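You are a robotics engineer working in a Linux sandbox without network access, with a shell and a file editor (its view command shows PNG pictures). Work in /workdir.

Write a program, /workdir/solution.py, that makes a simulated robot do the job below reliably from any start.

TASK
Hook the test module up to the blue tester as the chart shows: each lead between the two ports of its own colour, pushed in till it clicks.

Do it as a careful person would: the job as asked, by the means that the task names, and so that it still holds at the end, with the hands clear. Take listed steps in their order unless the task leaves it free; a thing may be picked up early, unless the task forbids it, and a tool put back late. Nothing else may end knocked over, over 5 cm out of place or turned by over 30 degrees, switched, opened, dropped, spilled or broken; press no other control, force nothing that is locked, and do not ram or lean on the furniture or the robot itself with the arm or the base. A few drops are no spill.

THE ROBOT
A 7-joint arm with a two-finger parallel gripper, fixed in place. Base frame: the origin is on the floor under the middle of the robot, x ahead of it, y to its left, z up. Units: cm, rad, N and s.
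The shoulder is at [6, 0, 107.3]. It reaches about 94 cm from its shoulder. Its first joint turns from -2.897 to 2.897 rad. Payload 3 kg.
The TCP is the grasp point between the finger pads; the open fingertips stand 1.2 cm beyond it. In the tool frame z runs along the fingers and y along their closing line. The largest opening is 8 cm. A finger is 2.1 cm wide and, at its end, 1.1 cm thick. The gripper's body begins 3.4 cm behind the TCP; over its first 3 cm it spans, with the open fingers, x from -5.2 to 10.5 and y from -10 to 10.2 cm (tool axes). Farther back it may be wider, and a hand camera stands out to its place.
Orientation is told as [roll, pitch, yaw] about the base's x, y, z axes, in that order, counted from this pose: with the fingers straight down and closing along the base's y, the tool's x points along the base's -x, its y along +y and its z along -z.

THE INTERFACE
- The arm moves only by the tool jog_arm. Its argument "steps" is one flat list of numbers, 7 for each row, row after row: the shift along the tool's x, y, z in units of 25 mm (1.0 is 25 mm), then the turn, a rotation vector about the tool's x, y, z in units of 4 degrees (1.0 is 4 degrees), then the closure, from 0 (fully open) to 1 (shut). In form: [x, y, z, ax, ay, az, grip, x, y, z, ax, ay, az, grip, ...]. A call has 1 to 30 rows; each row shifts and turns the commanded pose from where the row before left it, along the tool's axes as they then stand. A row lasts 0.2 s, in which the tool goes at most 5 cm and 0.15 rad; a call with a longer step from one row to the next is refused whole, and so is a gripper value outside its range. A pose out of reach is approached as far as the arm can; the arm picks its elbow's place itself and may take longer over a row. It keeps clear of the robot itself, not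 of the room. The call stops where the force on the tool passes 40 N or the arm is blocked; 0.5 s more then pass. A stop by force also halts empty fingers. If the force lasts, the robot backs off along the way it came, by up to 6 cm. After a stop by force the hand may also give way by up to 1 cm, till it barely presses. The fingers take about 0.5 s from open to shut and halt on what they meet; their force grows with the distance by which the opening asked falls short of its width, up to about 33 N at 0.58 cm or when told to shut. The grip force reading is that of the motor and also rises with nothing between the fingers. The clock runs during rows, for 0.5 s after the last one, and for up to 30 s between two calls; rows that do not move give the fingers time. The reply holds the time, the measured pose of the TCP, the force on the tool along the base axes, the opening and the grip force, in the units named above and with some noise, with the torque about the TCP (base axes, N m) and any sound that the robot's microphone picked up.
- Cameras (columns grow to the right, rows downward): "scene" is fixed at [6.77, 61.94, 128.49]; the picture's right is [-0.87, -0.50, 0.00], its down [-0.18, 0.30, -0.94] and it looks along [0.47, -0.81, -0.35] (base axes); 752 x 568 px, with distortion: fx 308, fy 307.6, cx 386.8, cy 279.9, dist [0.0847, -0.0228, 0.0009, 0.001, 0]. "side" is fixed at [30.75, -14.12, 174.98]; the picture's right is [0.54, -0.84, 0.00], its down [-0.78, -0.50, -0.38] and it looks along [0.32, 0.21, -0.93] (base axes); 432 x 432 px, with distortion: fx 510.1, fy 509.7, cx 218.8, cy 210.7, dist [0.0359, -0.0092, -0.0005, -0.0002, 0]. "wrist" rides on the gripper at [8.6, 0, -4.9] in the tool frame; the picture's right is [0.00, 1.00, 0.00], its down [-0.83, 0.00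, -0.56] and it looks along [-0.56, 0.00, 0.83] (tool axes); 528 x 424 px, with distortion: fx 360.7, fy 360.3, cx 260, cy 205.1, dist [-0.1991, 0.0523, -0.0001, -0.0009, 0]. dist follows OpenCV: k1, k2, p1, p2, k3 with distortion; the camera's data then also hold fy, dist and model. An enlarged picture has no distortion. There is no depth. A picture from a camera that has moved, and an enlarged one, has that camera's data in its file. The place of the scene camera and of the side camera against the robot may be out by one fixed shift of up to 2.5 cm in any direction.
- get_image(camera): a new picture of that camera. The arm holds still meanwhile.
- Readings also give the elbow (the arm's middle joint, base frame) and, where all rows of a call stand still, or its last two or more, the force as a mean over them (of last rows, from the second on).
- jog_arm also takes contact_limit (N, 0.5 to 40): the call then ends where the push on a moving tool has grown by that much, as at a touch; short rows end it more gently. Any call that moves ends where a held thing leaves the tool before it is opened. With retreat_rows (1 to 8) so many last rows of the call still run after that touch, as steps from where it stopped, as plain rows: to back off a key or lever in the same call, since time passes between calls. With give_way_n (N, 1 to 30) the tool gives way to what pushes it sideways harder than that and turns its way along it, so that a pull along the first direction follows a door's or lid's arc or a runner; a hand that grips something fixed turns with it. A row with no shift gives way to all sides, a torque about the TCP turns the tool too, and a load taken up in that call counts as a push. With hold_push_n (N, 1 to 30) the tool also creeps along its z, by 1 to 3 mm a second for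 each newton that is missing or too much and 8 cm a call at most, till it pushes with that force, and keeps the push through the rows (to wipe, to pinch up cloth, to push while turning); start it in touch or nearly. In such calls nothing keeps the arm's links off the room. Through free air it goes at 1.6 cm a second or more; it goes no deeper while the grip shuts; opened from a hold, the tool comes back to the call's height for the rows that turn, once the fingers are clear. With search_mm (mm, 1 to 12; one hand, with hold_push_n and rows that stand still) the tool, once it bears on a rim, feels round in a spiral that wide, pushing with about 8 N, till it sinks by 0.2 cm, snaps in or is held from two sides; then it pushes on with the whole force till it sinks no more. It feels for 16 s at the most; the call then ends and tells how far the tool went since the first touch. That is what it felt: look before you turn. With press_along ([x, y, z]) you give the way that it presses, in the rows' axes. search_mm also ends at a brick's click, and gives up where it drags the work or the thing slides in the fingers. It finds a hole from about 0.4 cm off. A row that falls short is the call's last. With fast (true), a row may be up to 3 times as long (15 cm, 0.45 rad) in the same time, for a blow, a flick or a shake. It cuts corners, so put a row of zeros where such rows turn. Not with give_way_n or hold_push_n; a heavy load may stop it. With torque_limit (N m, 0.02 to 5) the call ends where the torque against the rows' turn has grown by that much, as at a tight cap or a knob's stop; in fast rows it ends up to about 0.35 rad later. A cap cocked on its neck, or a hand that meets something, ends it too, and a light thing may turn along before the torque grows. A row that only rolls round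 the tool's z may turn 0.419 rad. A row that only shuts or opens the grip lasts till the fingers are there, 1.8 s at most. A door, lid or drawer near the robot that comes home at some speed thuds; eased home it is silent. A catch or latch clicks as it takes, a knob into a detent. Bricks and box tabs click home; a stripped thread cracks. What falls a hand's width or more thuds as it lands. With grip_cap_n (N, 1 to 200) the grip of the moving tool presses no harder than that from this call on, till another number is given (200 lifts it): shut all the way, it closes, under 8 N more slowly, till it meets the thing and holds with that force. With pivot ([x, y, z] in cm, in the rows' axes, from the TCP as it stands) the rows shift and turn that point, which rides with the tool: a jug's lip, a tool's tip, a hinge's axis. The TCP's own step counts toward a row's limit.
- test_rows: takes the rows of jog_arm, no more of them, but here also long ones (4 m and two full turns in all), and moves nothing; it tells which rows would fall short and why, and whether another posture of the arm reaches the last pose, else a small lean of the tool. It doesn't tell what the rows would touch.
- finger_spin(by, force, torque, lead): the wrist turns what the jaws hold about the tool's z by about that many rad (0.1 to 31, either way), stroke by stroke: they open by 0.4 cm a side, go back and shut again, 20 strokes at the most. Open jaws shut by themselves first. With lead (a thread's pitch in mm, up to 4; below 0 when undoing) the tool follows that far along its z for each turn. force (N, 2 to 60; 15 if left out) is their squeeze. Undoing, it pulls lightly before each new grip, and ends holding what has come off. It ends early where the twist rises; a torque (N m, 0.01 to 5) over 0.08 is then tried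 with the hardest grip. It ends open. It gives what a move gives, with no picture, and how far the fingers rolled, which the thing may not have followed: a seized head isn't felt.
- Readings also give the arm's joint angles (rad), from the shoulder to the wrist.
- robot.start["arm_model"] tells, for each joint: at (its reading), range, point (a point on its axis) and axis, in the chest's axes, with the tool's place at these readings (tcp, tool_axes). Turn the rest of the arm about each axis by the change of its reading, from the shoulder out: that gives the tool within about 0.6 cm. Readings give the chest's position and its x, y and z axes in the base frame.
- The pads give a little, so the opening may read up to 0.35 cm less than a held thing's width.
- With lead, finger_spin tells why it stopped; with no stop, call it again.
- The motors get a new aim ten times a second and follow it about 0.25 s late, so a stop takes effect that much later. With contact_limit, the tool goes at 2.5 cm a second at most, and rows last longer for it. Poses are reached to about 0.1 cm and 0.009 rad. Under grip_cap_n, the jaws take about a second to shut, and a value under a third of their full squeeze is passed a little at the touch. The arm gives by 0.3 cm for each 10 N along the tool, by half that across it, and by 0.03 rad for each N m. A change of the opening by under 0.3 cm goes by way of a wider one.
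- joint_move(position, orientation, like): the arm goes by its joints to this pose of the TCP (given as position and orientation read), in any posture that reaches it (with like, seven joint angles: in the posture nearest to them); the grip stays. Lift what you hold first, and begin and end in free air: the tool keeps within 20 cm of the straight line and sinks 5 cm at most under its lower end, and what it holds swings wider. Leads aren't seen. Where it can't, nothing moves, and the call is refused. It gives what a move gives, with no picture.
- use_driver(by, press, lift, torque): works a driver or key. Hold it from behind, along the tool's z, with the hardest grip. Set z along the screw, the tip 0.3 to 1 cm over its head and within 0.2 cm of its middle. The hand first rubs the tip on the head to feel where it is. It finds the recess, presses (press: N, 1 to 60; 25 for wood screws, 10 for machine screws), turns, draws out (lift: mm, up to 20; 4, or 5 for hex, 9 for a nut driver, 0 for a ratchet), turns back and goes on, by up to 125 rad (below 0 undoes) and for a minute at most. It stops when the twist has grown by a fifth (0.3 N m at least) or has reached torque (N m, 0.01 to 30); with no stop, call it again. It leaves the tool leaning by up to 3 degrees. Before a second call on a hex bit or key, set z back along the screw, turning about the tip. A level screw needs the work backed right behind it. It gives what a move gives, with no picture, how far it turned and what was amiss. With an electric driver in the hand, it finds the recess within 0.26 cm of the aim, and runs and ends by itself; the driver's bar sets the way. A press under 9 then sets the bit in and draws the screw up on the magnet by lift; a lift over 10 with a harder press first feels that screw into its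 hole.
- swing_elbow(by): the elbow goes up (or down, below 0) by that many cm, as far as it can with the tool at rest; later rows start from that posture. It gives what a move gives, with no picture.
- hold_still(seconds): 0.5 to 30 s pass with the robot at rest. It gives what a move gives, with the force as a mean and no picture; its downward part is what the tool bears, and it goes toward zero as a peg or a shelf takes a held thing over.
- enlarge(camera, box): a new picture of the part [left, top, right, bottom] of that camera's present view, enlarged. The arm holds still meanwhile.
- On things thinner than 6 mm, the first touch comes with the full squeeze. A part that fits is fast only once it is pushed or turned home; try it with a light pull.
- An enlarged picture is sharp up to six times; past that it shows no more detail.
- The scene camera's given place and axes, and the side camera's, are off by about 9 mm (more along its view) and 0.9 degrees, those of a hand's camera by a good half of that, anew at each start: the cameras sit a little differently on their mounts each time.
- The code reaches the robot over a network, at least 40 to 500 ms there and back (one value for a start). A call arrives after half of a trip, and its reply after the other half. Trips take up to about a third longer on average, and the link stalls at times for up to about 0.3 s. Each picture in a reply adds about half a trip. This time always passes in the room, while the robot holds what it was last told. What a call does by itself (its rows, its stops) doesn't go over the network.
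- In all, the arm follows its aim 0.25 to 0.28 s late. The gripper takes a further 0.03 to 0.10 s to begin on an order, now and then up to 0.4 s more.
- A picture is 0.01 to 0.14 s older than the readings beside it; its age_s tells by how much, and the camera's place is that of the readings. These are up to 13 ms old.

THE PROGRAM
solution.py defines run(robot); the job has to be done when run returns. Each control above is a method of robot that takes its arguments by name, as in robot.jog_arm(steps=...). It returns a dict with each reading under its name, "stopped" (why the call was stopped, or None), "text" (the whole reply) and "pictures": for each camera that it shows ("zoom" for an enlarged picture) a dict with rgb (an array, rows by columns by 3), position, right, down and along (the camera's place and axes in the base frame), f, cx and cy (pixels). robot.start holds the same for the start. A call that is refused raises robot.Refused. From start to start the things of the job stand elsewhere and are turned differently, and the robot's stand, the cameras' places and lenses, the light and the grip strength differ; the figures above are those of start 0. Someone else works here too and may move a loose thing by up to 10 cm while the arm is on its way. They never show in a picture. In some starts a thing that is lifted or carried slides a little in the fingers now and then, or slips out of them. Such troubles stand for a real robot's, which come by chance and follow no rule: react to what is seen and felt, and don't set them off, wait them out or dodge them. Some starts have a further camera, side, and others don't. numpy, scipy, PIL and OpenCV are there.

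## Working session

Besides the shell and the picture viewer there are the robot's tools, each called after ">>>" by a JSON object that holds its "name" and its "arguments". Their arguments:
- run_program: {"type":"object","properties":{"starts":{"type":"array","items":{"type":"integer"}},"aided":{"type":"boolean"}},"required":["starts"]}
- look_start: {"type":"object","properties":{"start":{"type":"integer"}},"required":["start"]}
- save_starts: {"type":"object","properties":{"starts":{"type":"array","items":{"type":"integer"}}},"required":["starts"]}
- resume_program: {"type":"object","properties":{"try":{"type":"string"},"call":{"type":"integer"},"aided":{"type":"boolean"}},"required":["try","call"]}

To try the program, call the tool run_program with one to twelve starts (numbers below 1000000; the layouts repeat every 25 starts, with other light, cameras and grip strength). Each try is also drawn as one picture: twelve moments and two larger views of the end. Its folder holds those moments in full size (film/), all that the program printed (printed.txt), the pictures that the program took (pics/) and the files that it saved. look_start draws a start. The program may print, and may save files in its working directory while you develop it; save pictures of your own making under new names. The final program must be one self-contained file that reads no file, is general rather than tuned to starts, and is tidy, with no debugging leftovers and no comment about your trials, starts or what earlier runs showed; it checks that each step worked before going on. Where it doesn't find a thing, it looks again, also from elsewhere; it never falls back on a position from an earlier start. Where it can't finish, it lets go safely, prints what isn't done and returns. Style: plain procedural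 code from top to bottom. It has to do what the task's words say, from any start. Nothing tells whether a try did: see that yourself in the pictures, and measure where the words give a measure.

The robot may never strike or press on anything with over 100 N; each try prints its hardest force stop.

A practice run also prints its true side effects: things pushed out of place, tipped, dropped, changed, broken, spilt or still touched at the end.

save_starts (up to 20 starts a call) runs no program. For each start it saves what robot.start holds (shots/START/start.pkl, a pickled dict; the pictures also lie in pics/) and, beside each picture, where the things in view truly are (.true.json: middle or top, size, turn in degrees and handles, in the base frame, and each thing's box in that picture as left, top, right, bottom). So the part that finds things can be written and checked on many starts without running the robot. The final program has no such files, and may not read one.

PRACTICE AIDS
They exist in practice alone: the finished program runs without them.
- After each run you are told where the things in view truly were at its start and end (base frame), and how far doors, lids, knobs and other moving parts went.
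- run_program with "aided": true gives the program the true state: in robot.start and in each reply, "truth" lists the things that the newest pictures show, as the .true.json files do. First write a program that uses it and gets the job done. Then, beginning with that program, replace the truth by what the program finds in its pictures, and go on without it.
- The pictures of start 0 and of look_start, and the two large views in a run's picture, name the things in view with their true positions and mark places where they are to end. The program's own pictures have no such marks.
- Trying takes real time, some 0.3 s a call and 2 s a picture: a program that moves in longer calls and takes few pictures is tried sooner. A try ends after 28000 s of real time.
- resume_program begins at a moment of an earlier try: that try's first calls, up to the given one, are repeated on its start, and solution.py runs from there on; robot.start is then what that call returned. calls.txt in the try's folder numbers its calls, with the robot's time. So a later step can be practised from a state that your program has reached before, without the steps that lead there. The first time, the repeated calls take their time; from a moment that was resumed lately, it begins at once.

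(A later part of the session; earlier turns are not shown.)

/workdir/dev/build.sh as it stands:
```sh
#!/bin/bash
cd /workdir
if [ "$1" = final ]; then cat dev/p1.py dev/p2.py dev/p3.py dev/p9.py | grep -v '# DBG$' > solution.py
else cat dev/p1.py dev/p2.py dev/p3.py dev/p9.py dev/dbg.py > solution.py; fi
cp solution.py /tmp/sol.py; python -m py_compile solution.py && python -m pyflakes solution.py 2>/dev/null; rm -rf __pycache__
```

```bash
cd /workdir; dev/build.sh; for s in 3 20 18; do echo == $s; awk '/lay_out/{f=1} f' runs/033_start$s/log.txt | cut -c1-330 | head -32; done; awk '$2>=190 && $2<=300' runs/033_start18/calls.txt | tr '\n' ';'
```

```text
== 3
2 lay_out module red t 225.0 6 / 7
  port grip 1.89 F[1.1, -0.3, -0.4]
  pulled out 1.89 F[-0.3, -0.1, -2.0]
  again [None, array([ 0.07, -0.02,  0.  ]), None]
  again [array([ 0.06, -0.  ,  0.  ]), array([ 0.08, -0.03,  0.  ]), array([ 0.07, -0.02,  0.  ])]
Not done (staged test over). Not plugged in: blue in the module, yellow in the module, black in the module, red in the module, red in the tester, black in the tester, blue in the tester, yellow in the tester.
== 20
2 lay_out module black t 169.9 6 / 7
  port grip 1.92 F[0.4, -0.3, 0.9]
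  pulled out 1.92 F[-0.3, 0.1, -0.7]
  again [None, array([0.07, 0.01, 0.  ]), None]
  again [array([0.08, 0.04, 0.  ]), array([0.08, 0.01, 0.  ]), array([0.07, 0.02, 0.  ])]
Not done (staged test over). Not plugged in: blue in the module, yellow in the module, black in the module, red in the module, red in the tester, black in the tester, blue in the tester, yellow in the tester.
== 18
2 lay_out module red t 199.4 6 / 7
  port grip 1.94 F[0.0, 0.3, 1.1]
  pulled out 1.89 F[0.3, 0.2, -0.4]
  SHORT 0 27 [-0.4 -2.5 19.9] 0.13 [ 0.909  1.279  2.133  2.007 -1.061  1.892 -0.037] time: 243.9 | position: [-25.34, 36.72, 117.17] | orientation: [-0.021, -0.026, 3.126] | wrist_force: [-0.3, -0.6, -0.8] | moment: [0.0, 0.04, -0.01] | opening: 1.89 | grasp_force: 29.9 | joint angles: [0.909, 1.27
  hoist 0.0 [  0.   2. -20.] [-0.3, -0.6, -0.8] [ 0.909  1.279  2.133  2.007 -1.061  1.892 -0.037] None
  SHORT 0 15 [ 0.  -4.6 22.2] 0.09 [ 1.11   1.62   2.257  2.065 -1.267  2.168  0.082] time: 248.9 | position: [-25.31, 34.85, 114.86] | orientation: [-0.012, -0.023, -3.113] | wrist_force: [-0.3, 0.1, -1.1] | moment: [-0.01, 0.02, -0.03] | opening: 1.89 | grasp_force: 29.7 | joint angles: [1.11, 1.6
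  hoist 4.0 [ -0.   5. -22.] [-0.3, 0.1, -1.1] [ 1.11   1.62   2.257  2.065 -1.267  2.168  0.082] None
  SHORT 0 16 [ 0.4 -8.6 26.2] 0.09 [ 1.077  1.698  2.201  2.145 -1.332  2.145  0.08 ] time: 252.5 | position: [-25.26, 34.95, 110.81] | orientation: [-0.012, -0.021, -3.115] | wrist_force: [0.8, 0.4, -0.7] | moment: [0.01, 0.03, 0.01] | opening: 1.89 | grasp_force: 30.4 | joint angles: [1.077, 1.698
  hoist 8.0 [ -0.   9. -26.] [0.8, 0.4, -0.7] [ 1.077  1.698  2.201  2.145 -1.332  2.145  0.08 ] None
  SHORT 0 5 [-0.   0.1 -1.6] 0.0 [ 1.042  1.728  2.155  2.192 -1.361  2.114  0.075] time: 253.9 | position: [-25.22, 34.88, 108.38] | orientation: [-0.012, -0.023, -3.115] | wrist_force: [0.5, 0.0, -0.4] | moment: [0.01, 0.06, 0.01] | opening: 1.89 | grasp_force: 29.6 | joint angles: [1.042, 1.728
  SHORT 0 28 [  1.9  26.  -25.2] 1.44 [ 1.038  1.73   2.15   2.196 -1.363  2.11   0.075] time: 255.8 | position: [-25.22, 34.88, 108.18] | orientation: [-0.012, -0.021, -3.116] | wrist_force: [0.6, 0.4, -0.8] | moment: [-0.01, 0.06, -0.01] | opening: 1.89 | grasp_force: 29.7 | joint angles: [1.038, 1.7
  carry again [-25.  35. 108.] None
  carry h0.0 True None 1.89 F[0.0, -1.1, -0.9] q[ 0.9  1.4  1.4  1.9 -1.8  1.2  1.1]
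  push False 0.58:4 0.55:6 0.51:8 0.40:12 0.32:13 0.28:16 0.04:12 snaps 1
  again [array([ 0.07,  0.07, -0.  ]), array([0.05, 0.02, 0.  ]), None]
  again [array([ 0.06,  0.03, -0.  ]), array([ 0.03, -0.01,  0.  ]), array([0.03, 0.01, 0.  ])]
   la m-red -10.0+2.5
3 lay_out module red t 330.3 6 / 7
  port grip 1.94 F[1.3, -0.2, -0.2]
  pulled out 1.9 F[0.4, -0.7, -0.4]
  SHORT 0 26 [-0.2 -1.7 19.6] 0.1 [ 0.906  1.325  2.166  2.023 -1.072  1.948 -0.054] time: 371.6 | position: [-23.93, 36.36, 117.39] | orientation: [-0.017, -0.014, -3.126] | wrist_force: [0.1, 0.1, -1.1] | moment: [-0.01, 0.04, 0.04] | opening: 1.9 | grasp_force: 30.4 | joint angles: [0.906, 1.325
  hoist 0.0 [  0.   2. -20.] [0.1, 0.1, -1.1] [ 0.906  1.325  2.166  2.023 -1.072  1.948 -0.054] None
  SHORT 0 14 [ 0.4 -3.5 21.6] 0.06 [ 1.119  1.642  2.293  2.075 -1.257  2.22   0.079] time: 376.6 | position: [-24.13, 34.23, 115.46] | orientation: [-0.01, -0.01, -3.089] | wrist_force: [0.6, -0.7, -1.2] | moment: [-0.04, 0.06, 0.02] | opening: 1.9 | grasp_force: 30.4 | joint angles: [1.119, 1.642,
  hoist 4.0 [ -0.   4. -22.] [0.6, -0.7, -1.2] [ 1.119  1.642  2.293  2.075 -1.257  2.22   0.079] None
  SHORT 0 16 [ 0.7 -7.5 25.6] 0.06 [ 1.068  1.712  2.231  2.162 -1.309  2.182  0.07 ] time: 380.2 | position: [-23.98, 34.29, 111.42] | orientation: [-0.01, -0.01, -3.089] | wrist_force: [-0.6, -0.5, -1.4] | moment: [-0.02, 0.04, 0.02] | opening: 1.9 | grasp_force: 30.2 | joint angles: [1.068, 1.712
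  hoist 8.0 [ -1.   8. -26.] [-0.6, -0.5, -1.4] [ 1.068  1.712  2.231  2.162 -1.309  2.182  0.07 ] None
  SHORT 0 5 [ 0.  -0.  -3.1] 0.0 [ 1.056  1.724  2.213  2.18  -1.319  2.171  0.068] time: 381.3 | position: [-24.0, 34.3, 110.55] | orientation: [-0.01, -0.012, -3.089] | wrist_force: [0.9, 0.2, -1.2] | moment: [-0.01, 0.03, -0.02] | opening: 1.9 | grasp_force: 29.7 | joint angles: [1.056, 1.724, 
  SHORT 0 30 [  0.6  26.6 -27.5] 1.47 [ 1.058  1.723  2.213  2.18  -1.319  2.171  0.068] time: 383.1 | position: [-24.0, 34.3, 110.56] | orientation: [-0.01, -0.01, -3.089] | wrist_force: [0.5, -0.1, -1.2] | moment: [-0.04, 0.08, 0.02] | opening: 1.9 | grasp_force: 30.2 | joint angles: [1.058, 1.723, 2
  carry again [-24.  34. 111.] None
  carry h0.0 True None 1.9 F[1.5, -0.8, -0.3] q[ 0.9  1.4  1.4  1.8 -1.8  1.1  1.1]
  push False 0.62:5 0.50:5 0.43:11 0.33:12 0.28:15 0.10:13 -0.00:12 snaps 1
  again [array([ 0.06,  0.02, -0.  ]), array([ 0.04, -0.03,  0.  ]), None]
113 191.9 s jog_arm;114 194.3 s joint_move;115 195.6 s hold_still;116 195.7 s get_image;117 198.2 s joint_move;118 199.4 s hold_still;119 199.6 s get_image;120 203.5 s joint_move;121 205.3 s jog_arm;122 211.6 s jog_arm;123 212.5 s jog_arm;124 213.4 s jog_arm;125 214.2 s jog_arm;126 215.3 s jog_arm;127 218.2 s jog_arm;128 228.9 s jog_arm;129 243.9 s jog_arm;130 245.6 s jog_arm;131 246.6 s swing_elbow;132 248.9 s jog_arm;133 250.6 s jog_arm;134 251.6 s swing_elbow;135 252.5 s jog_arm;136 253.9 s jog_arm;137 254.9 s swing_elbow;138 255.8 s jog_arm;139 256.8 s swing_elbow;140 271.9 s jog_arm;141 273.9 s jog_arm;142 274.8 s jog_arm;143 275.7 s jog_arm;144 277.8 s jog_arm;145 278.7 s jog_arm;146 279.6 s jog_arm;147 280.4 s jog_arm;148 281.3 s jog_arm;149 282.2 s jog_arm;150 283.1 s jog_arm;151 284.6 s jog_arm;152 290.1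 s jog_arm;153 290.9 s jog_arm;154 294.4 s joint_move;155 295.7 s hold_still;156 295.8 s get_image;157 297.2 s joint_move;158 298.5 s hold_still;159 298.7 s get_image;
```

View /workdir/runs/033_start18/film.png

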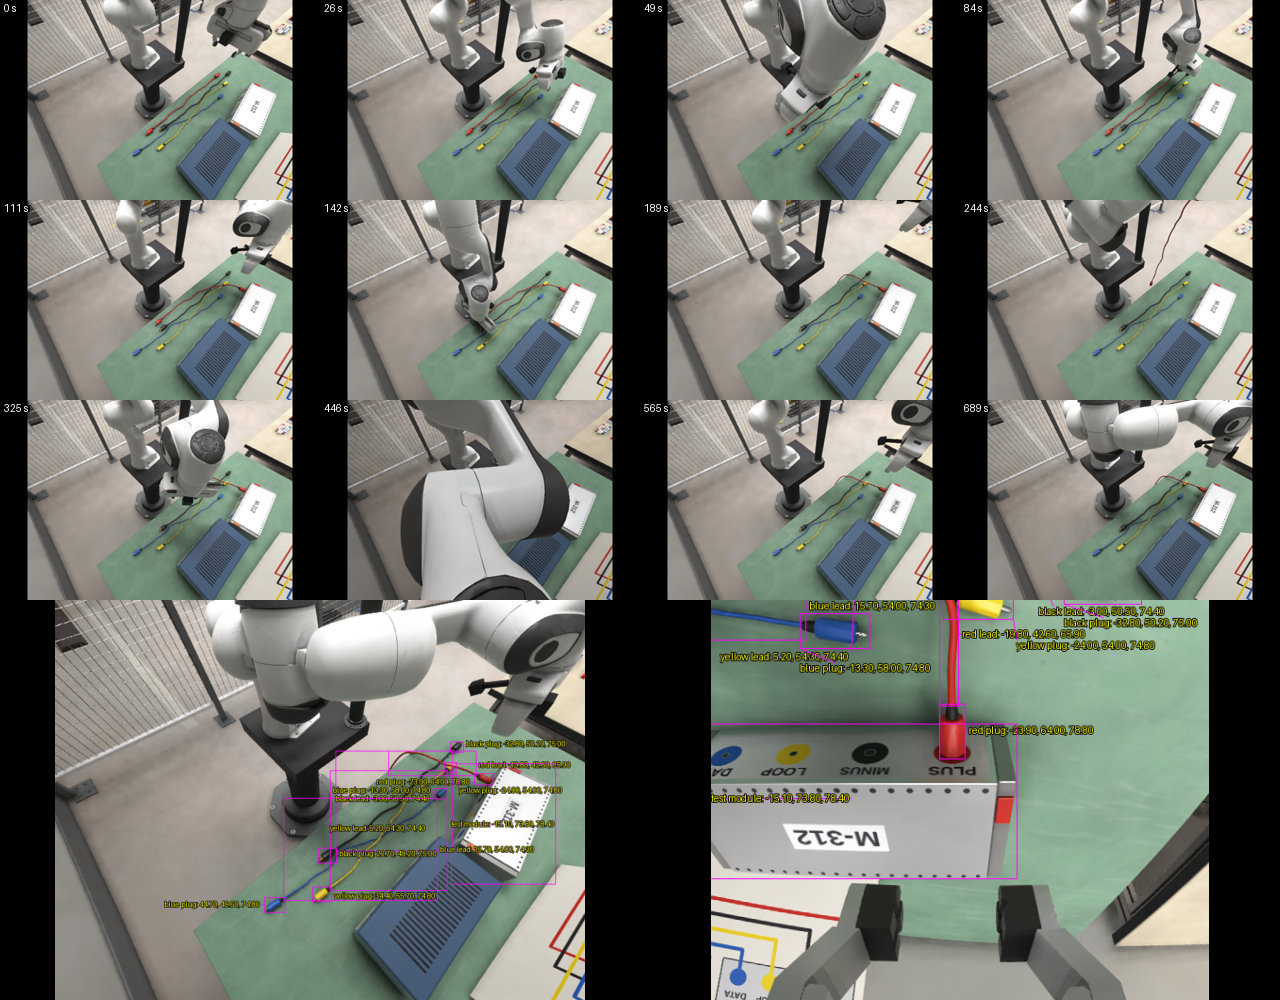

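```bash
cd /workdir; wc -l dev/p*.py solution.py; cat dev/p1.py
```

```text
   454 dev/p1.py
   424 dev/p1_run012.py
   435 dev/p1_run016.py
   438 dev/p1_run019.py
   447 dev/p1_run021.py
   449 dev/p1_run023.py
   449 dev/p1_run027.py
   454 dev/p1_run031.py
   441 dev/p2.py
   319 dev/p2_run012.py
   323 dev/p2_run016.py
   333 dev/p2_run019.py
   335 dev/p2_run021.py
   357 dev/p2_run023.py
   407 dev/p2_run027.py
   441 dev/p2_run031.py
  1113 dev/p3.py
   549 dev/p3_old.py
   950 dev/p3_prehaul.py
   650 dev/p3_run012.py
   772 dev/p3_run016.py
   834 dev/p3_run019.py
   865 dev/p3_run021.py
   937 dev/p3_run023.py
  1035 dev/p3_run027.py
  1084 dev/p3_run031.py
    65 dev/p9.py
    65 dev/p9_run027.py
    65 dev/p9_run031.py
     9 dev/pair.py
  2101 solution.py
 17600 total
"""Hook the test module up to the tester: each lead between the two ports of its own colour.

The wrist camera measures both boxes by the rings round their ports. Before each move it maps the plugs
and leads on the bench. A plug that can be gripped is pushed into its port until it clicks; one that
cannot is first raked away from a box or laid down in a free place. At the end every port is looked at.

Lengths are in cm, forces in N. A heading is an angle about the vertical in degrees; a tilt is
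how far the fingers point ahead of straight down, away from the wrist camera.
"""
import collections
import copy
import functools
import itertools
from types import SimpleNamespace

import cv2
import numpy as np
from scipy import ndimage, sparse
from scipy.optimize import least_squares
from scipy.sparse.csgraph import dijkstra
from scipy.spatial.transform import Rotation

UP = np.array([0.0, 0.0, 1.0])
SHOULDER = np.array([6.0, 0.0, 107.3])
FINGERS_DOWN = np.diag([-1.0, 1.0, -1.0])
COLOURS = ("red", "black", "yellow", "blue")
BRIGHT_COLOURS = ("red", "yellow", "blue")
BENCH_GREEN = np.array([112.0, 138.0, 114.0])

# The two boxes, measured from the middle of their row of ports; ports by their offset to the left.
BOX_KINDS = {
    "module": dict(width=31.0, depth=13.0, height=8.8,
                   ports=dict(red=10.5, black=3.5, yellow=-3.5, blue=-10.5)),
    "tester": dict(width=29.0, depth=15.0, height=13.0,
                   ports=dict(red=11.2, black=5.6, blue=0.0, yellow=-11.2)),
}
PORT_HEIGHT = 4.8
DISC_RADIUS = 1.5

# A plug is an eight-sided body with a pin in front and a black boot behind.
BODY_LENGTH = 3.4
BOOT_LENGTH = 1.1
BODY_RADIUS = dict(red=1.0, black=1.0, yellow=0.85, blue=0.85)
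PIN_LENGTH = dict(red=1.5, black=1.5, yellow=0.9, blue=0.9)
LEAD_RADIUS = dict(red=0.28, black=0.28, yellow=0.19, blue=0.19)
LEAD_LENGTH = 54.0

# The gripper's body, the camera and the wrist, outlined by edges along the tool's y: (x, z, half length).
HAND_EDGES = ((-3.1, -3.4, 10.1), (0.0, -3.4, 10.1), (3.1, -3.4, 10.1), (0.0, -6.2, 11.0), (0.0, -9.0, 11.0),
              (-3.7, -3.7, 6.5), (-3.7, -5.3, 9.7), (-4.7, -5.0, 6.5), (-5.2, -5.0, 2.0), (-5.5, -6.4, 6.5),
              (-5.6, -9.0, 7.0), (-3.3, -9.0, 10.1), (3.7, -4.5, 5.0), (3.6, -5.9, 9.5), (3.8, -9.0, 9.5),
              (3.9, -5.0, 6.0), (4.2, -6.4, 7.8), (7.8, -4.0, 1.5), (9.6, -5.0, 1.5), (10.6, -6.4, 1.5),
              (10.9, -9.0, 1.5), (0.0, -13.0, 11.0), (-5.2, -12.0, 10.0),
              (5.2, -10.5, 10.0), (5.2, -13.0, 10.0), (5.2, -15.5, 10.0))

# Inner ports come first, so that no plug has to be carried round a lead that already hangs from a port.
PORT_ORDER = (("module", "blue"), ("module", "yellow"), ("module", "black"), ("module", "red"),
              ("tester", "red"), ("tester", "black"), ("tester", "blue"), ("tester", "yellow"))

# The fingertips stay this far above the bench, so that a lead beside a plug is not pinched with it.
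TIP_GAP = 0.45
# A lead that runs along a box can be gripped once it lies this far from it.
GRIP_GAP = 7.8
# The hand is turned at this small tilt, where the wrist is well bent and its joints cannot flip over.
UPRIGHT = 8.0
HOVER_HEIGHT = 14.0
MAP_CELL = 0.15
MOST_ROWS = 30
MOST_MOVES = 56


class GiveUp(Exception):
    """The job cannot be carried on."""


# ---------------------------------------------------------------- geometry

def ahead(heading):
    return np.array([np.cos(np.radians(heading)), np.sin(np.radians(heading)), 0.0])


def leftward(heading):
    return ahead(heading + 90.0)


def heading_of(vector):
    return float(np.degrees(np.arctan2(vector[1], vector[0])))


def wrap(angle):
    return (angle + 180.0) % 360.0 - 180.0


def frame(heading, rise=0.0):
    """Axes (ahead, left, up) of something with this heading whose nose is raised by `rise`."""
    (cos, level), (sin, steep) = np.cos(np.radians([heading, rise])), np.sin(np.radians([heading, rise]))
    return np.array([[cos * level, -sin, -cos * steep], [sin * level, cos, -sin * steep], [steep, 0.0, level]])


def hand_axes(heading, tilt, lean=0.0):
    """Tool axes; `lean` raises the hand's left end."""
    cos, sin = np.cos(np.radians(lean)), np.sin(np.radians(lean))
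    return frame(heading) @ np.array([[1, 0, 0], [0, cos, -sin], [0, sin, cos]]) @ frame(0.0, tilt) @ FINGERS_DOWN


# ---------------------------------------------------------------- the arm

def take_reading(job, reply):
    job.reply = reply
    job.tcp = np.array(reply["position"], float)
    job.axes = Rotation.from_euler("xyz", reply["orientation"]).as_matrix() @ FINGERS_DOWN
    job.joints = np.array(reply["joint angles"], float)
    job.snaps += sum(line.count("snap") + line.count("click")
                     for line in reply["text"].splitlines() if line.startswith("heard"))


def send_rows(job, rows, **options):
    """Run rows of jog_arm; returns False if they were stopped."""
    take_reading(job, job.robot.jog_arm(steps=[float(value) for row in rows for value in row], **options))
    if job.reply["stopped"]:
        if not options or 'its limit' in job.reply['stopped']: print('  STOP', options, job.reply['stopped'][:150], job.tcp, job.joints)  # DBG
        job.aim = (job.tcp, job.axes)
    return not job.reply["stopped"]


def follow(job, poses, step=4.0, **options):
    """Move in straight lines through (position, axes) poses; returns whether the last was reached."""
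    rows, aims = [], [job.aim]
    for position, axes in poses:
        start, first = aims[-1]
        way, turn = position - start, Rotation.from_matrix(first.T @ axes).as_rotvec()
        count = int(max(np.linalg.norm(way) / step, np.linalg.norm(turn) / 0.12)) + 1
        for share in np.arange(1, count + 1) / count:
            rows.append([*(aims[-1][1].T @ way / count / 2.5), *(np.degrees(turn) / count / 4.0), job.grip])
            aims.append((start + share * way, first @ Rotation.from_rotvec(share * turn).as_matrix()))
    for done in range(0, len(rows), MOST_ROWS):
        job.aim = aims[min(done + MOST_ROWS, len(rows))]
        if not send_rows(job, rows[done:done + MOST_ROWS], **options):
            return False
        turn_left = Rotation.from_matrix(job.axes.T @ job.aim[1]).magnitude()
        if np.linalg.norm(job.aim[0] - job.tcp) > 1.2 or turn_left > 0.06:
            print('  SHORT', done, len(rows), (job.aim[0]-job.tcp).round(1), round(turn_left,2), job.joints, job.reply['text'][:200].replace('\n', ' | '))  # DBG
            job.aim = (job.tcp, job.axes)
            return False
    return True


def go(job, position, axes, step=4.0, **options):
    return follow(job, [(position, axes)], step, **options)


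def trim(job, position, axes, tolerance=0.06):
    """Take out the small error that is left between the measured pose and the wanted one."""
    for _ in range(3):
        turn_left = Rotation.from_matrix(job.axes.T @ axes).magnitude()
        if np.linalg.norm(position - job.tcp) < tolerance and turn_left < 0.012:
            return
        share = 0.75
        turn = Rotation.from_matrix(job.axes.T @ axes).as_rotvec()
        job.aim = (position - share * (position - job.tcp),
                   axes @ Rotation.from_rotvec(-share * turn).as_matrix())
        go(job, position, axes)


def set_opening(job, width):
    job.grip = float(np.clip(1.0 - width / 8.0, 0.0, 1.0))
    send_rows(job, [[0, 0, 0, 0, 0, 0, job.grip]])


def arm_pose(job, joints):
    """TCP, tool axes and Jacobian that the arm's model gives for these joint angles."""
    model = job.robot.start["arm_model"]
    turn, offset, axes, points = np.eye(3), np.zeros(3), [], []
    for angle, rest, point, axis in zip(joints, model["at"], model["point"], model["axis"]):
        axes.append(turn @ axis)
        points.append(turn @ point + offset)
        joint = cv2.Rodrigues(np.array(axis) * (angle - rest))[0]
        offset = offset + turn @ (point - joint @ point)
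        turn = turn @ joint
    tcp = turn @ model["tcp"] + offset
    jacobian = np.vstack([np.cross(axes, tcp - np.array(points)).T, 30.0 * np.array(axes).T])
    return tcp + job.robot.start["chest position"], turn @ np.array(model["tool_axes"]).T, jacobian


def bearing_of(position):
    """The heading of a place as seen from the shoulder."""
    return heading_of(position - SHOULDER)


def wrist_angle(position, axes):
    """Roughly where the last joint stands in this pose, in degrees."""
    return wrap(bearing_of(position) - heading_of(axes[:, 1]) + 135.0) - 45.0


def posture_for(job, position, axes):
    """Joint angles with the elbow up that reach the pose with some room to spare, or None."""
    low, high = (np.array(job.robot.start["arm_model"]["range"]) + [0.1, -0.1]).T
    high[1], low[2], high[2], low[3] = 1.35, -1.3, 1.3, 0.62
    first, last = np.radians([bearing_of(position), wrist_angle(position, axes)])
    joints = np.array([first, 0.6, 0.0, 1.9, 0.0, 0.6, last])
    for _ in range(25):
        joints = np.clip(joints, low, high)
        tcp, tool, jacobian = arm_pose(job, joints)
        error = np.r_[position - tcp, 30.0 * cv2.Rodrigues(axes @ tool.T)[0].ravel()]
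        if np.linalg.norm(error) < 0.1:
            return joints
        freedom = np.array([1.0, 1.0, 0.3, 1.0, 1.0, 1.0, 1.0])
        for _ in range(2):
            free = jacobian * freedom
            change = freedom * (free.T @ np.linalg.solve(free @ free.T + 0.5 * np.eye(6), error))
            freedom[((joints <= low) & (change < 0)) | ((joints >= high) & (change > 0))] = 0.0
        joints = joints + change * min(1.0, 0.4 / (np.abs(change).max() + 1e-9))
    return None


def travel(job, position, axes):
    """Go to a pose high over the bench and leave the arm in its plain elbow-up posture."""
    joints = posture_for(job, position, axes)
    if joints is None:
        return False
    orientation = Rotation.from_matrix(axes @ FINGERS_DOWN).as_euler("xyz")
    try:
        take_reading(job, job.robot.joint_move(position=position.tolist(), orientation=orientation.tolist(),
                                               like=joints.tolist()))
    except job.robot.Refused:
        return go(job, position, axes)
    job.aim = (job.tcp, job.axes)
    if job.reply['stopped']: print('  TRAVEL STOP', job.reply['stopped'][:150], job.tcp, position.round(1))  # DBG
    return not job.reply["stopped"]


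# ---------------------------------------------------------------- the wrist camera

def photograph(job):
    """A wrist picture, white-balanced on the green bench, with a map for each lead colour."""
    take_reading(job, job.robot.hold_still(seconds=0.6))
    view = develop(job.robot.get_image(camera="wrist")["pictures"]["wrist"])
    view.tcp, view.tool, view.opening = job.tcp, job.axes, job.reply["opening"]
    return view


def develop(picture):
    rgb = cv2.GaussianBlur(picture["rgb"].astype(np.float32), (0, 0), 0.6)
    r, g, b = rgb.transpose(2, 0, 1)
    green = (g > 1.07 * r) & (g > 1.05 * b) & (b > 0.55 * g) & (r > 0.55 * g) & (g > 40)
    if green.mean() > 0.08:
        rgb = rgb * (BENCH_GREEN / np.median(rgb[green], axis=0)).astype(np.float32)
    r, g, b = rgb.transpose(2, 0, 1)
    total = r + g + b + 6.0
    greenness = (g - (r + b) / 2) / total
    chroma = (rgb.max(2) - rgb.min(2)) / total
    maps = dict(red=ramp((r - g) / total, 0.12, 0.32),
                yellow=ramp((np.minimum(r, g) - b) / total, 0.10, 0.22) * ramp((r - g) / total, 0.24, 0.16),
                blue=ramp((b - np.maximum(r, g)) / total, 0.03, 0.15),
                black=(ramp(greenness * total, 14, 7) * ramp(greenness, 0.068, 0.05)
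                       * ramp(total, 470, 400) * ramp(chroma, 0.19, 0.13)))
    bench = ramp(greenness, 0.025, 0.05) * ramp(chroma, 0.2, 0.15) * (g > r) * (g > b)
    lens = np.array([[picture["f"], 0, picture["cx"]], [0, picture["fy"], picture["cy"]], [0, 0, 1.0]])
    return SimpleNamespace(rgb=rgb, maps=maps, bench=bench, lens=lens, dist=np.array(picture["dist"], float),
                           place=np.array(picture["position"], float),
                           axes=np.stack([picture["right"], picture["down"], picture["along"]], axis=1))


def ramp(values, zero_at, one_at):
    return np.clip((values - zero_at) / (one_at - zero_at), 0.0, 1.0)


def camera_pose(view, mount):
    """Place and axes of the camera, corrected by how it really sits on its mount."""
    return view.place + view.axes @ mount[:3], view.axes @ cv2.Rodrigues(mount[3:6])[0]


def project(view, mount, points):
    place, axes = camera_pose(view, mount)
    local = (points - place) @ axes
    flat = local[..., :2] / np.maximum(local[..., 2:], 0.5)
    x, y = flat[..., 0], flat[..., 1]
    k1, k2, p1, p2, k3 = view.dist
    r2 = np.minimum(x * x + y * y, 2.0)
    radial = 1 + r2 * (k1 + r2 * (k2 + r2 * k3))
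    column = x * radial + 2 * p1 * x * y + p2 * (r2 + 2 * x * x)
    row = y * radial + 2 * p2 * x * y + p1 * (r2 + 2 * y * y)
    return np.stack([column, row], axis=-1) * np.diag(view.lens)[:2] + view.lens[:2, 2]


def sight_lines(view, mount, pixels):
    place, axes = camera_pose(view, mount)
    flat = cv2.undistortPoints(np.array(pixels, float).reshape(-1, 1, 2), view.lens, view.dist)[:, 0]
    return place, np.c_[flat, np.ones(len(flat))] @ axes.T


def look_at(job, target, heading, tilt, distance, mover=go):
    """Put the target in the middle of the picture from this distance and photograph it."""
    axes = hand_axes(heading, tilt)
    position = target - axes @ (job.camera_place + distance * job.camera_along)
    if posture_for(job, position, axes) is None or not mover(job, position, axes):
        return None
    return photograph(job)


# ---------------------------------------------------------------- finding the boxes

def find_discs(view):
    """The coloured rings round the ports, as (colour, middle pixel, long axis in pixels)."""
    discs = []
    rows, columns = view.bench.shape
    for colour in BRIGHT_COLOURS:
        mask = view.maps[colour] > 0.5
        for outline in cv2.findContours(mask.astype(np.uint8), cv2.RETR_LIST, cv2.CHAIN_APPROX_NONE)[0]:
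            moments = cv2.moments(outline)
            left, top, width, height = cv2.boundingRect(outline)
            is_hole = cv2.contourArea(outline, oriented=True) > 0
            if is_hole or moments["m00"] < 45 or min(left, top, columns - left - width, rows - top - height) < 2:
                continue
            short, long = sorted(cv2.fitEllipse(outline)[1])
            misfit = abs(moments["m00"] / (np.pi / 4 * short * long) - 1)
            solidity = moments["m00"] / cv2.contourArea(cv2.convexHull(outline))
            if short < 0.35 * long or misfit > 0.04 or solidity < 1 - 1.1 / np.sqrt(moments["m00"]):
                continue
            middle = np.array([moments["m10"], moments["m01"]]) / moments["m00"]
            brightness = view.rgb[top:top + height, left:left + width].max(2)
            inner = view.rgb[round(middle[1]), round(middle[0])].max()
            if inner < 0.85 * np.median(brightness[mask[top:top + height, left:left + width]]):
                discs.append((colour, middle, long + 1.0))
    return discs


def port_place(box, colour):
    return box.middle + BOX_KINDS[box.kind]["ports"][colour] * leftward(box.heading)


def find_box(view, mount, kind):
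    """A box from one picture: three rings on a level line with the spacing of its ports."""
    discs = find_discs(view)
    offsets = np.array([BOX_KINDS[kind]["ports"][colour] for colour in BRIGHT_COLOURS])
    best, best_misfit = None, 0.45
    for trio in itertools.product(*[[disc for disc in discs if disc[0] == colour] for colour in BRIGHT_COLOURS]):
        place, lines = sight_lines(view, mount, [disc[1] for disc in trio])
        if lines[:, 2].max() > -0.1:
            continue
        unit_drop = lines / -lines[:, 2:]
        slope, middle = np.polyfit(offsets, unit_drop, 1)
        drop = 1 / np.linalg.norm(slope)
        misfit = drop * np.abs(unit_drop - middle - np.outer(offsets, slope)).max()
        radii = np.array([disc[2] for disc in trio]) * drop / -lines[:, 2] / view.lens[0, 0] / 2
        heading = heading_of(slope) - 90.0
        if misfit < best_misfit and abs(radii.mean() / DISC_RADIUS - 1) < 0.15 and middle @ ahead(heading) > 0:
            best = SimpleNamespace(kind=kind, middle=place + drop * middle, heading=heading)
            best_misfit = misfit
    return best


def disc_middle(view, mount, box, colour):
    """Where the middle of the area of a port's ring should lie in the picture."""
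    turn = np.linspace(0, 2 * np.pi, 12, endpoint=False)[:, None]
    rim = port_place(box, colour) + DISC_RADIUS * (np.cos(turn) * leftward(box.heading) + np.sin(turn) * UP)
    pixels = project(view, mount, rim)
    following = np.roll(pixels, 1, axis=0)
    areas = pixels[:, 0] * following[:, 1] - pixels[:, 1] * following[:, 0]
    return areas @ (pixels + following) / (3 * areas.sum())


def match_discs(job, view, reach):
    """Pair the rings in a picture with the ports that lie within `reach` of them."""
    matches = []
    for colour, middle, size in find_discs(view):
        for box in job.boxes.values():
            if np.linalg.norm(disc_middle(view, job.mount, box, colour) - middle) < size * reach / (2 * DISC_RADIUS):
                matches.append(SimpleNamespace(view=view, kind=box.kind, colour=colour, middle=middle))
    return matches


def adjust(job):
    """Fit the camera's mount and the boxes to the rings seen; returns the error left, in pixels."""
    kinds = list(job.boxes)

    def unpack(values):
        return {kind: SimpleNamespace(kind=kind, middle=part[:3], heading=part[3])
                for kind, part in zip(kinds, values[6:].reshape(-1, 4))}

    def errors(values):
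        boxes = unpack(values)
        pixels = [disc_middle(match.view, values[:6], boxes[match.kind], match.colour) - match.middle
                  for match in job.matches]
        return np.r_[np.ravel(pixels), 0.3 * values[:3], 15.0 * values[3:6], 0.01 * (values[6:] - first[6:])]

    first = np.concatenate([job.mount] + [np.r_[box.middle, box.heading] for box in job.boxes.values()])
    fit = least_squares(errors, first, loss="soft_l1", f_scale=0.4, x_scale="jac")
    job.mount, job.boxes = fit.x[:6], unpack(fit.x)
    return float(np.median(np.linalg.norm(fit.fun[:2 * len(job.matches)].reshape(-1, 2), axis=1)))


def update_box(job, found, tolerance=0.0):
    """Take a box's place as found unless it is known to within `tolerance`; returns whether it was taken."""
    known = found and job.boxes.get(found.kind)
    if found is None or known and all(np.linalg.norm(port_place(found, colour) - port_place(known, colour)) < tolerance
                                      for colour in COLOURS):
        return False
    if tolerance: print('  MOVED', found, known)  # DBG
    job.boxes[found.kind] = found
    job.matches = [match for match in job.matches if match.kind != found.kind]
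    return True


def search_boxes(job):
    """Look round from above until both boxes have been seen."""
    bearing = bearing_of(job.tcp)
    shoulder = np.r_[SHOULDER[:2], job.tcp[2]]
    for radius, rise, tilt in ((38.0, 0.0, 8.0), (46.0, -3.0, 16.0), (32.0, 8.0, 4.0)):
        for swing in (0, 25, -25, 50, -50, 80, -80):
            heading = bearing + swing
            if job.boxes and swing:
                known = next(iter(job.boxes.values()))
                other = known.middle + leftward(known.heading) * (30.0 if known.kind == "tester" else -30.0)
                heading = bearing_of(other) + 0.2 * swing
            if not travel(job, shoulder + radius * ahead(heading) + rise * UP, hand_axes(heading, tilt)):
                continue
            view = photograph(job)
            for kind in BOX_KINDS.keys() - job.boxes.keys():
                update_box(job, find_box(view, job.mount, kind))
            if len(job.boxes) == 2:
                return
    raise GiveUp("the module and the tester were not both found")


def set_station(job):
    """The bench's height, and the place and heading of the two boxes taken together."""
    job.centre = np.mean([box.middle for box in job.boxes.values()], axis=0) - PORT_HEIGHT * UP
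    job.heading = heading_of(sum(ahead(box.heading) for box in job.boxes.values()))
    job.bench = job.centre[2]


def measure_boxes(job, kinds):
    """Photograph the rows of ports from several sides to fix these boxes and the camera's mount."""
    def rings_seen(kind):
        return sum(match.kind == kind for match in job.matches)

    near = ((0, 5, 36.0), (35, 18, 27.0), (-35, 18, 27.0), (0, 28, 22.0))
    for stations in (near, ((0, 0, 42.0), (20, 0, 32.0), (-20, 25, 25.0)), near):
        for kind in kinds:
            for swing, tilt, distance in stations:
                box = job.boxes[kind]
                view = look_at(job, box.middle + 2.0 * UP, box.heading + swing, tilt, distance,
                               travel if tilt < 10 else go)
                if view:
                    update_box(job, find_box(view, job.mount, kind), 2.5 if rings_seen(kind) else 0.0)
                    job.matches += match_discs(job, view, 3.0)
                    if job.matches:
                        adjust(job)
            go(job, job.tcp + 10.0 * UP, job.axes)
        print('DBG calib', [rings_seen(k) for k in BOX_KINDS], round(adjust(job), 3), [(b.middle.round(2), round(b.heading, 2)) for b in job.boxes.values()])  # DBG
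        if min(map(rings_seen, kinds)) >= 7 and adjust(job) < 0.6:
            return
    raise GiveUp("the ports could not be measured")
```

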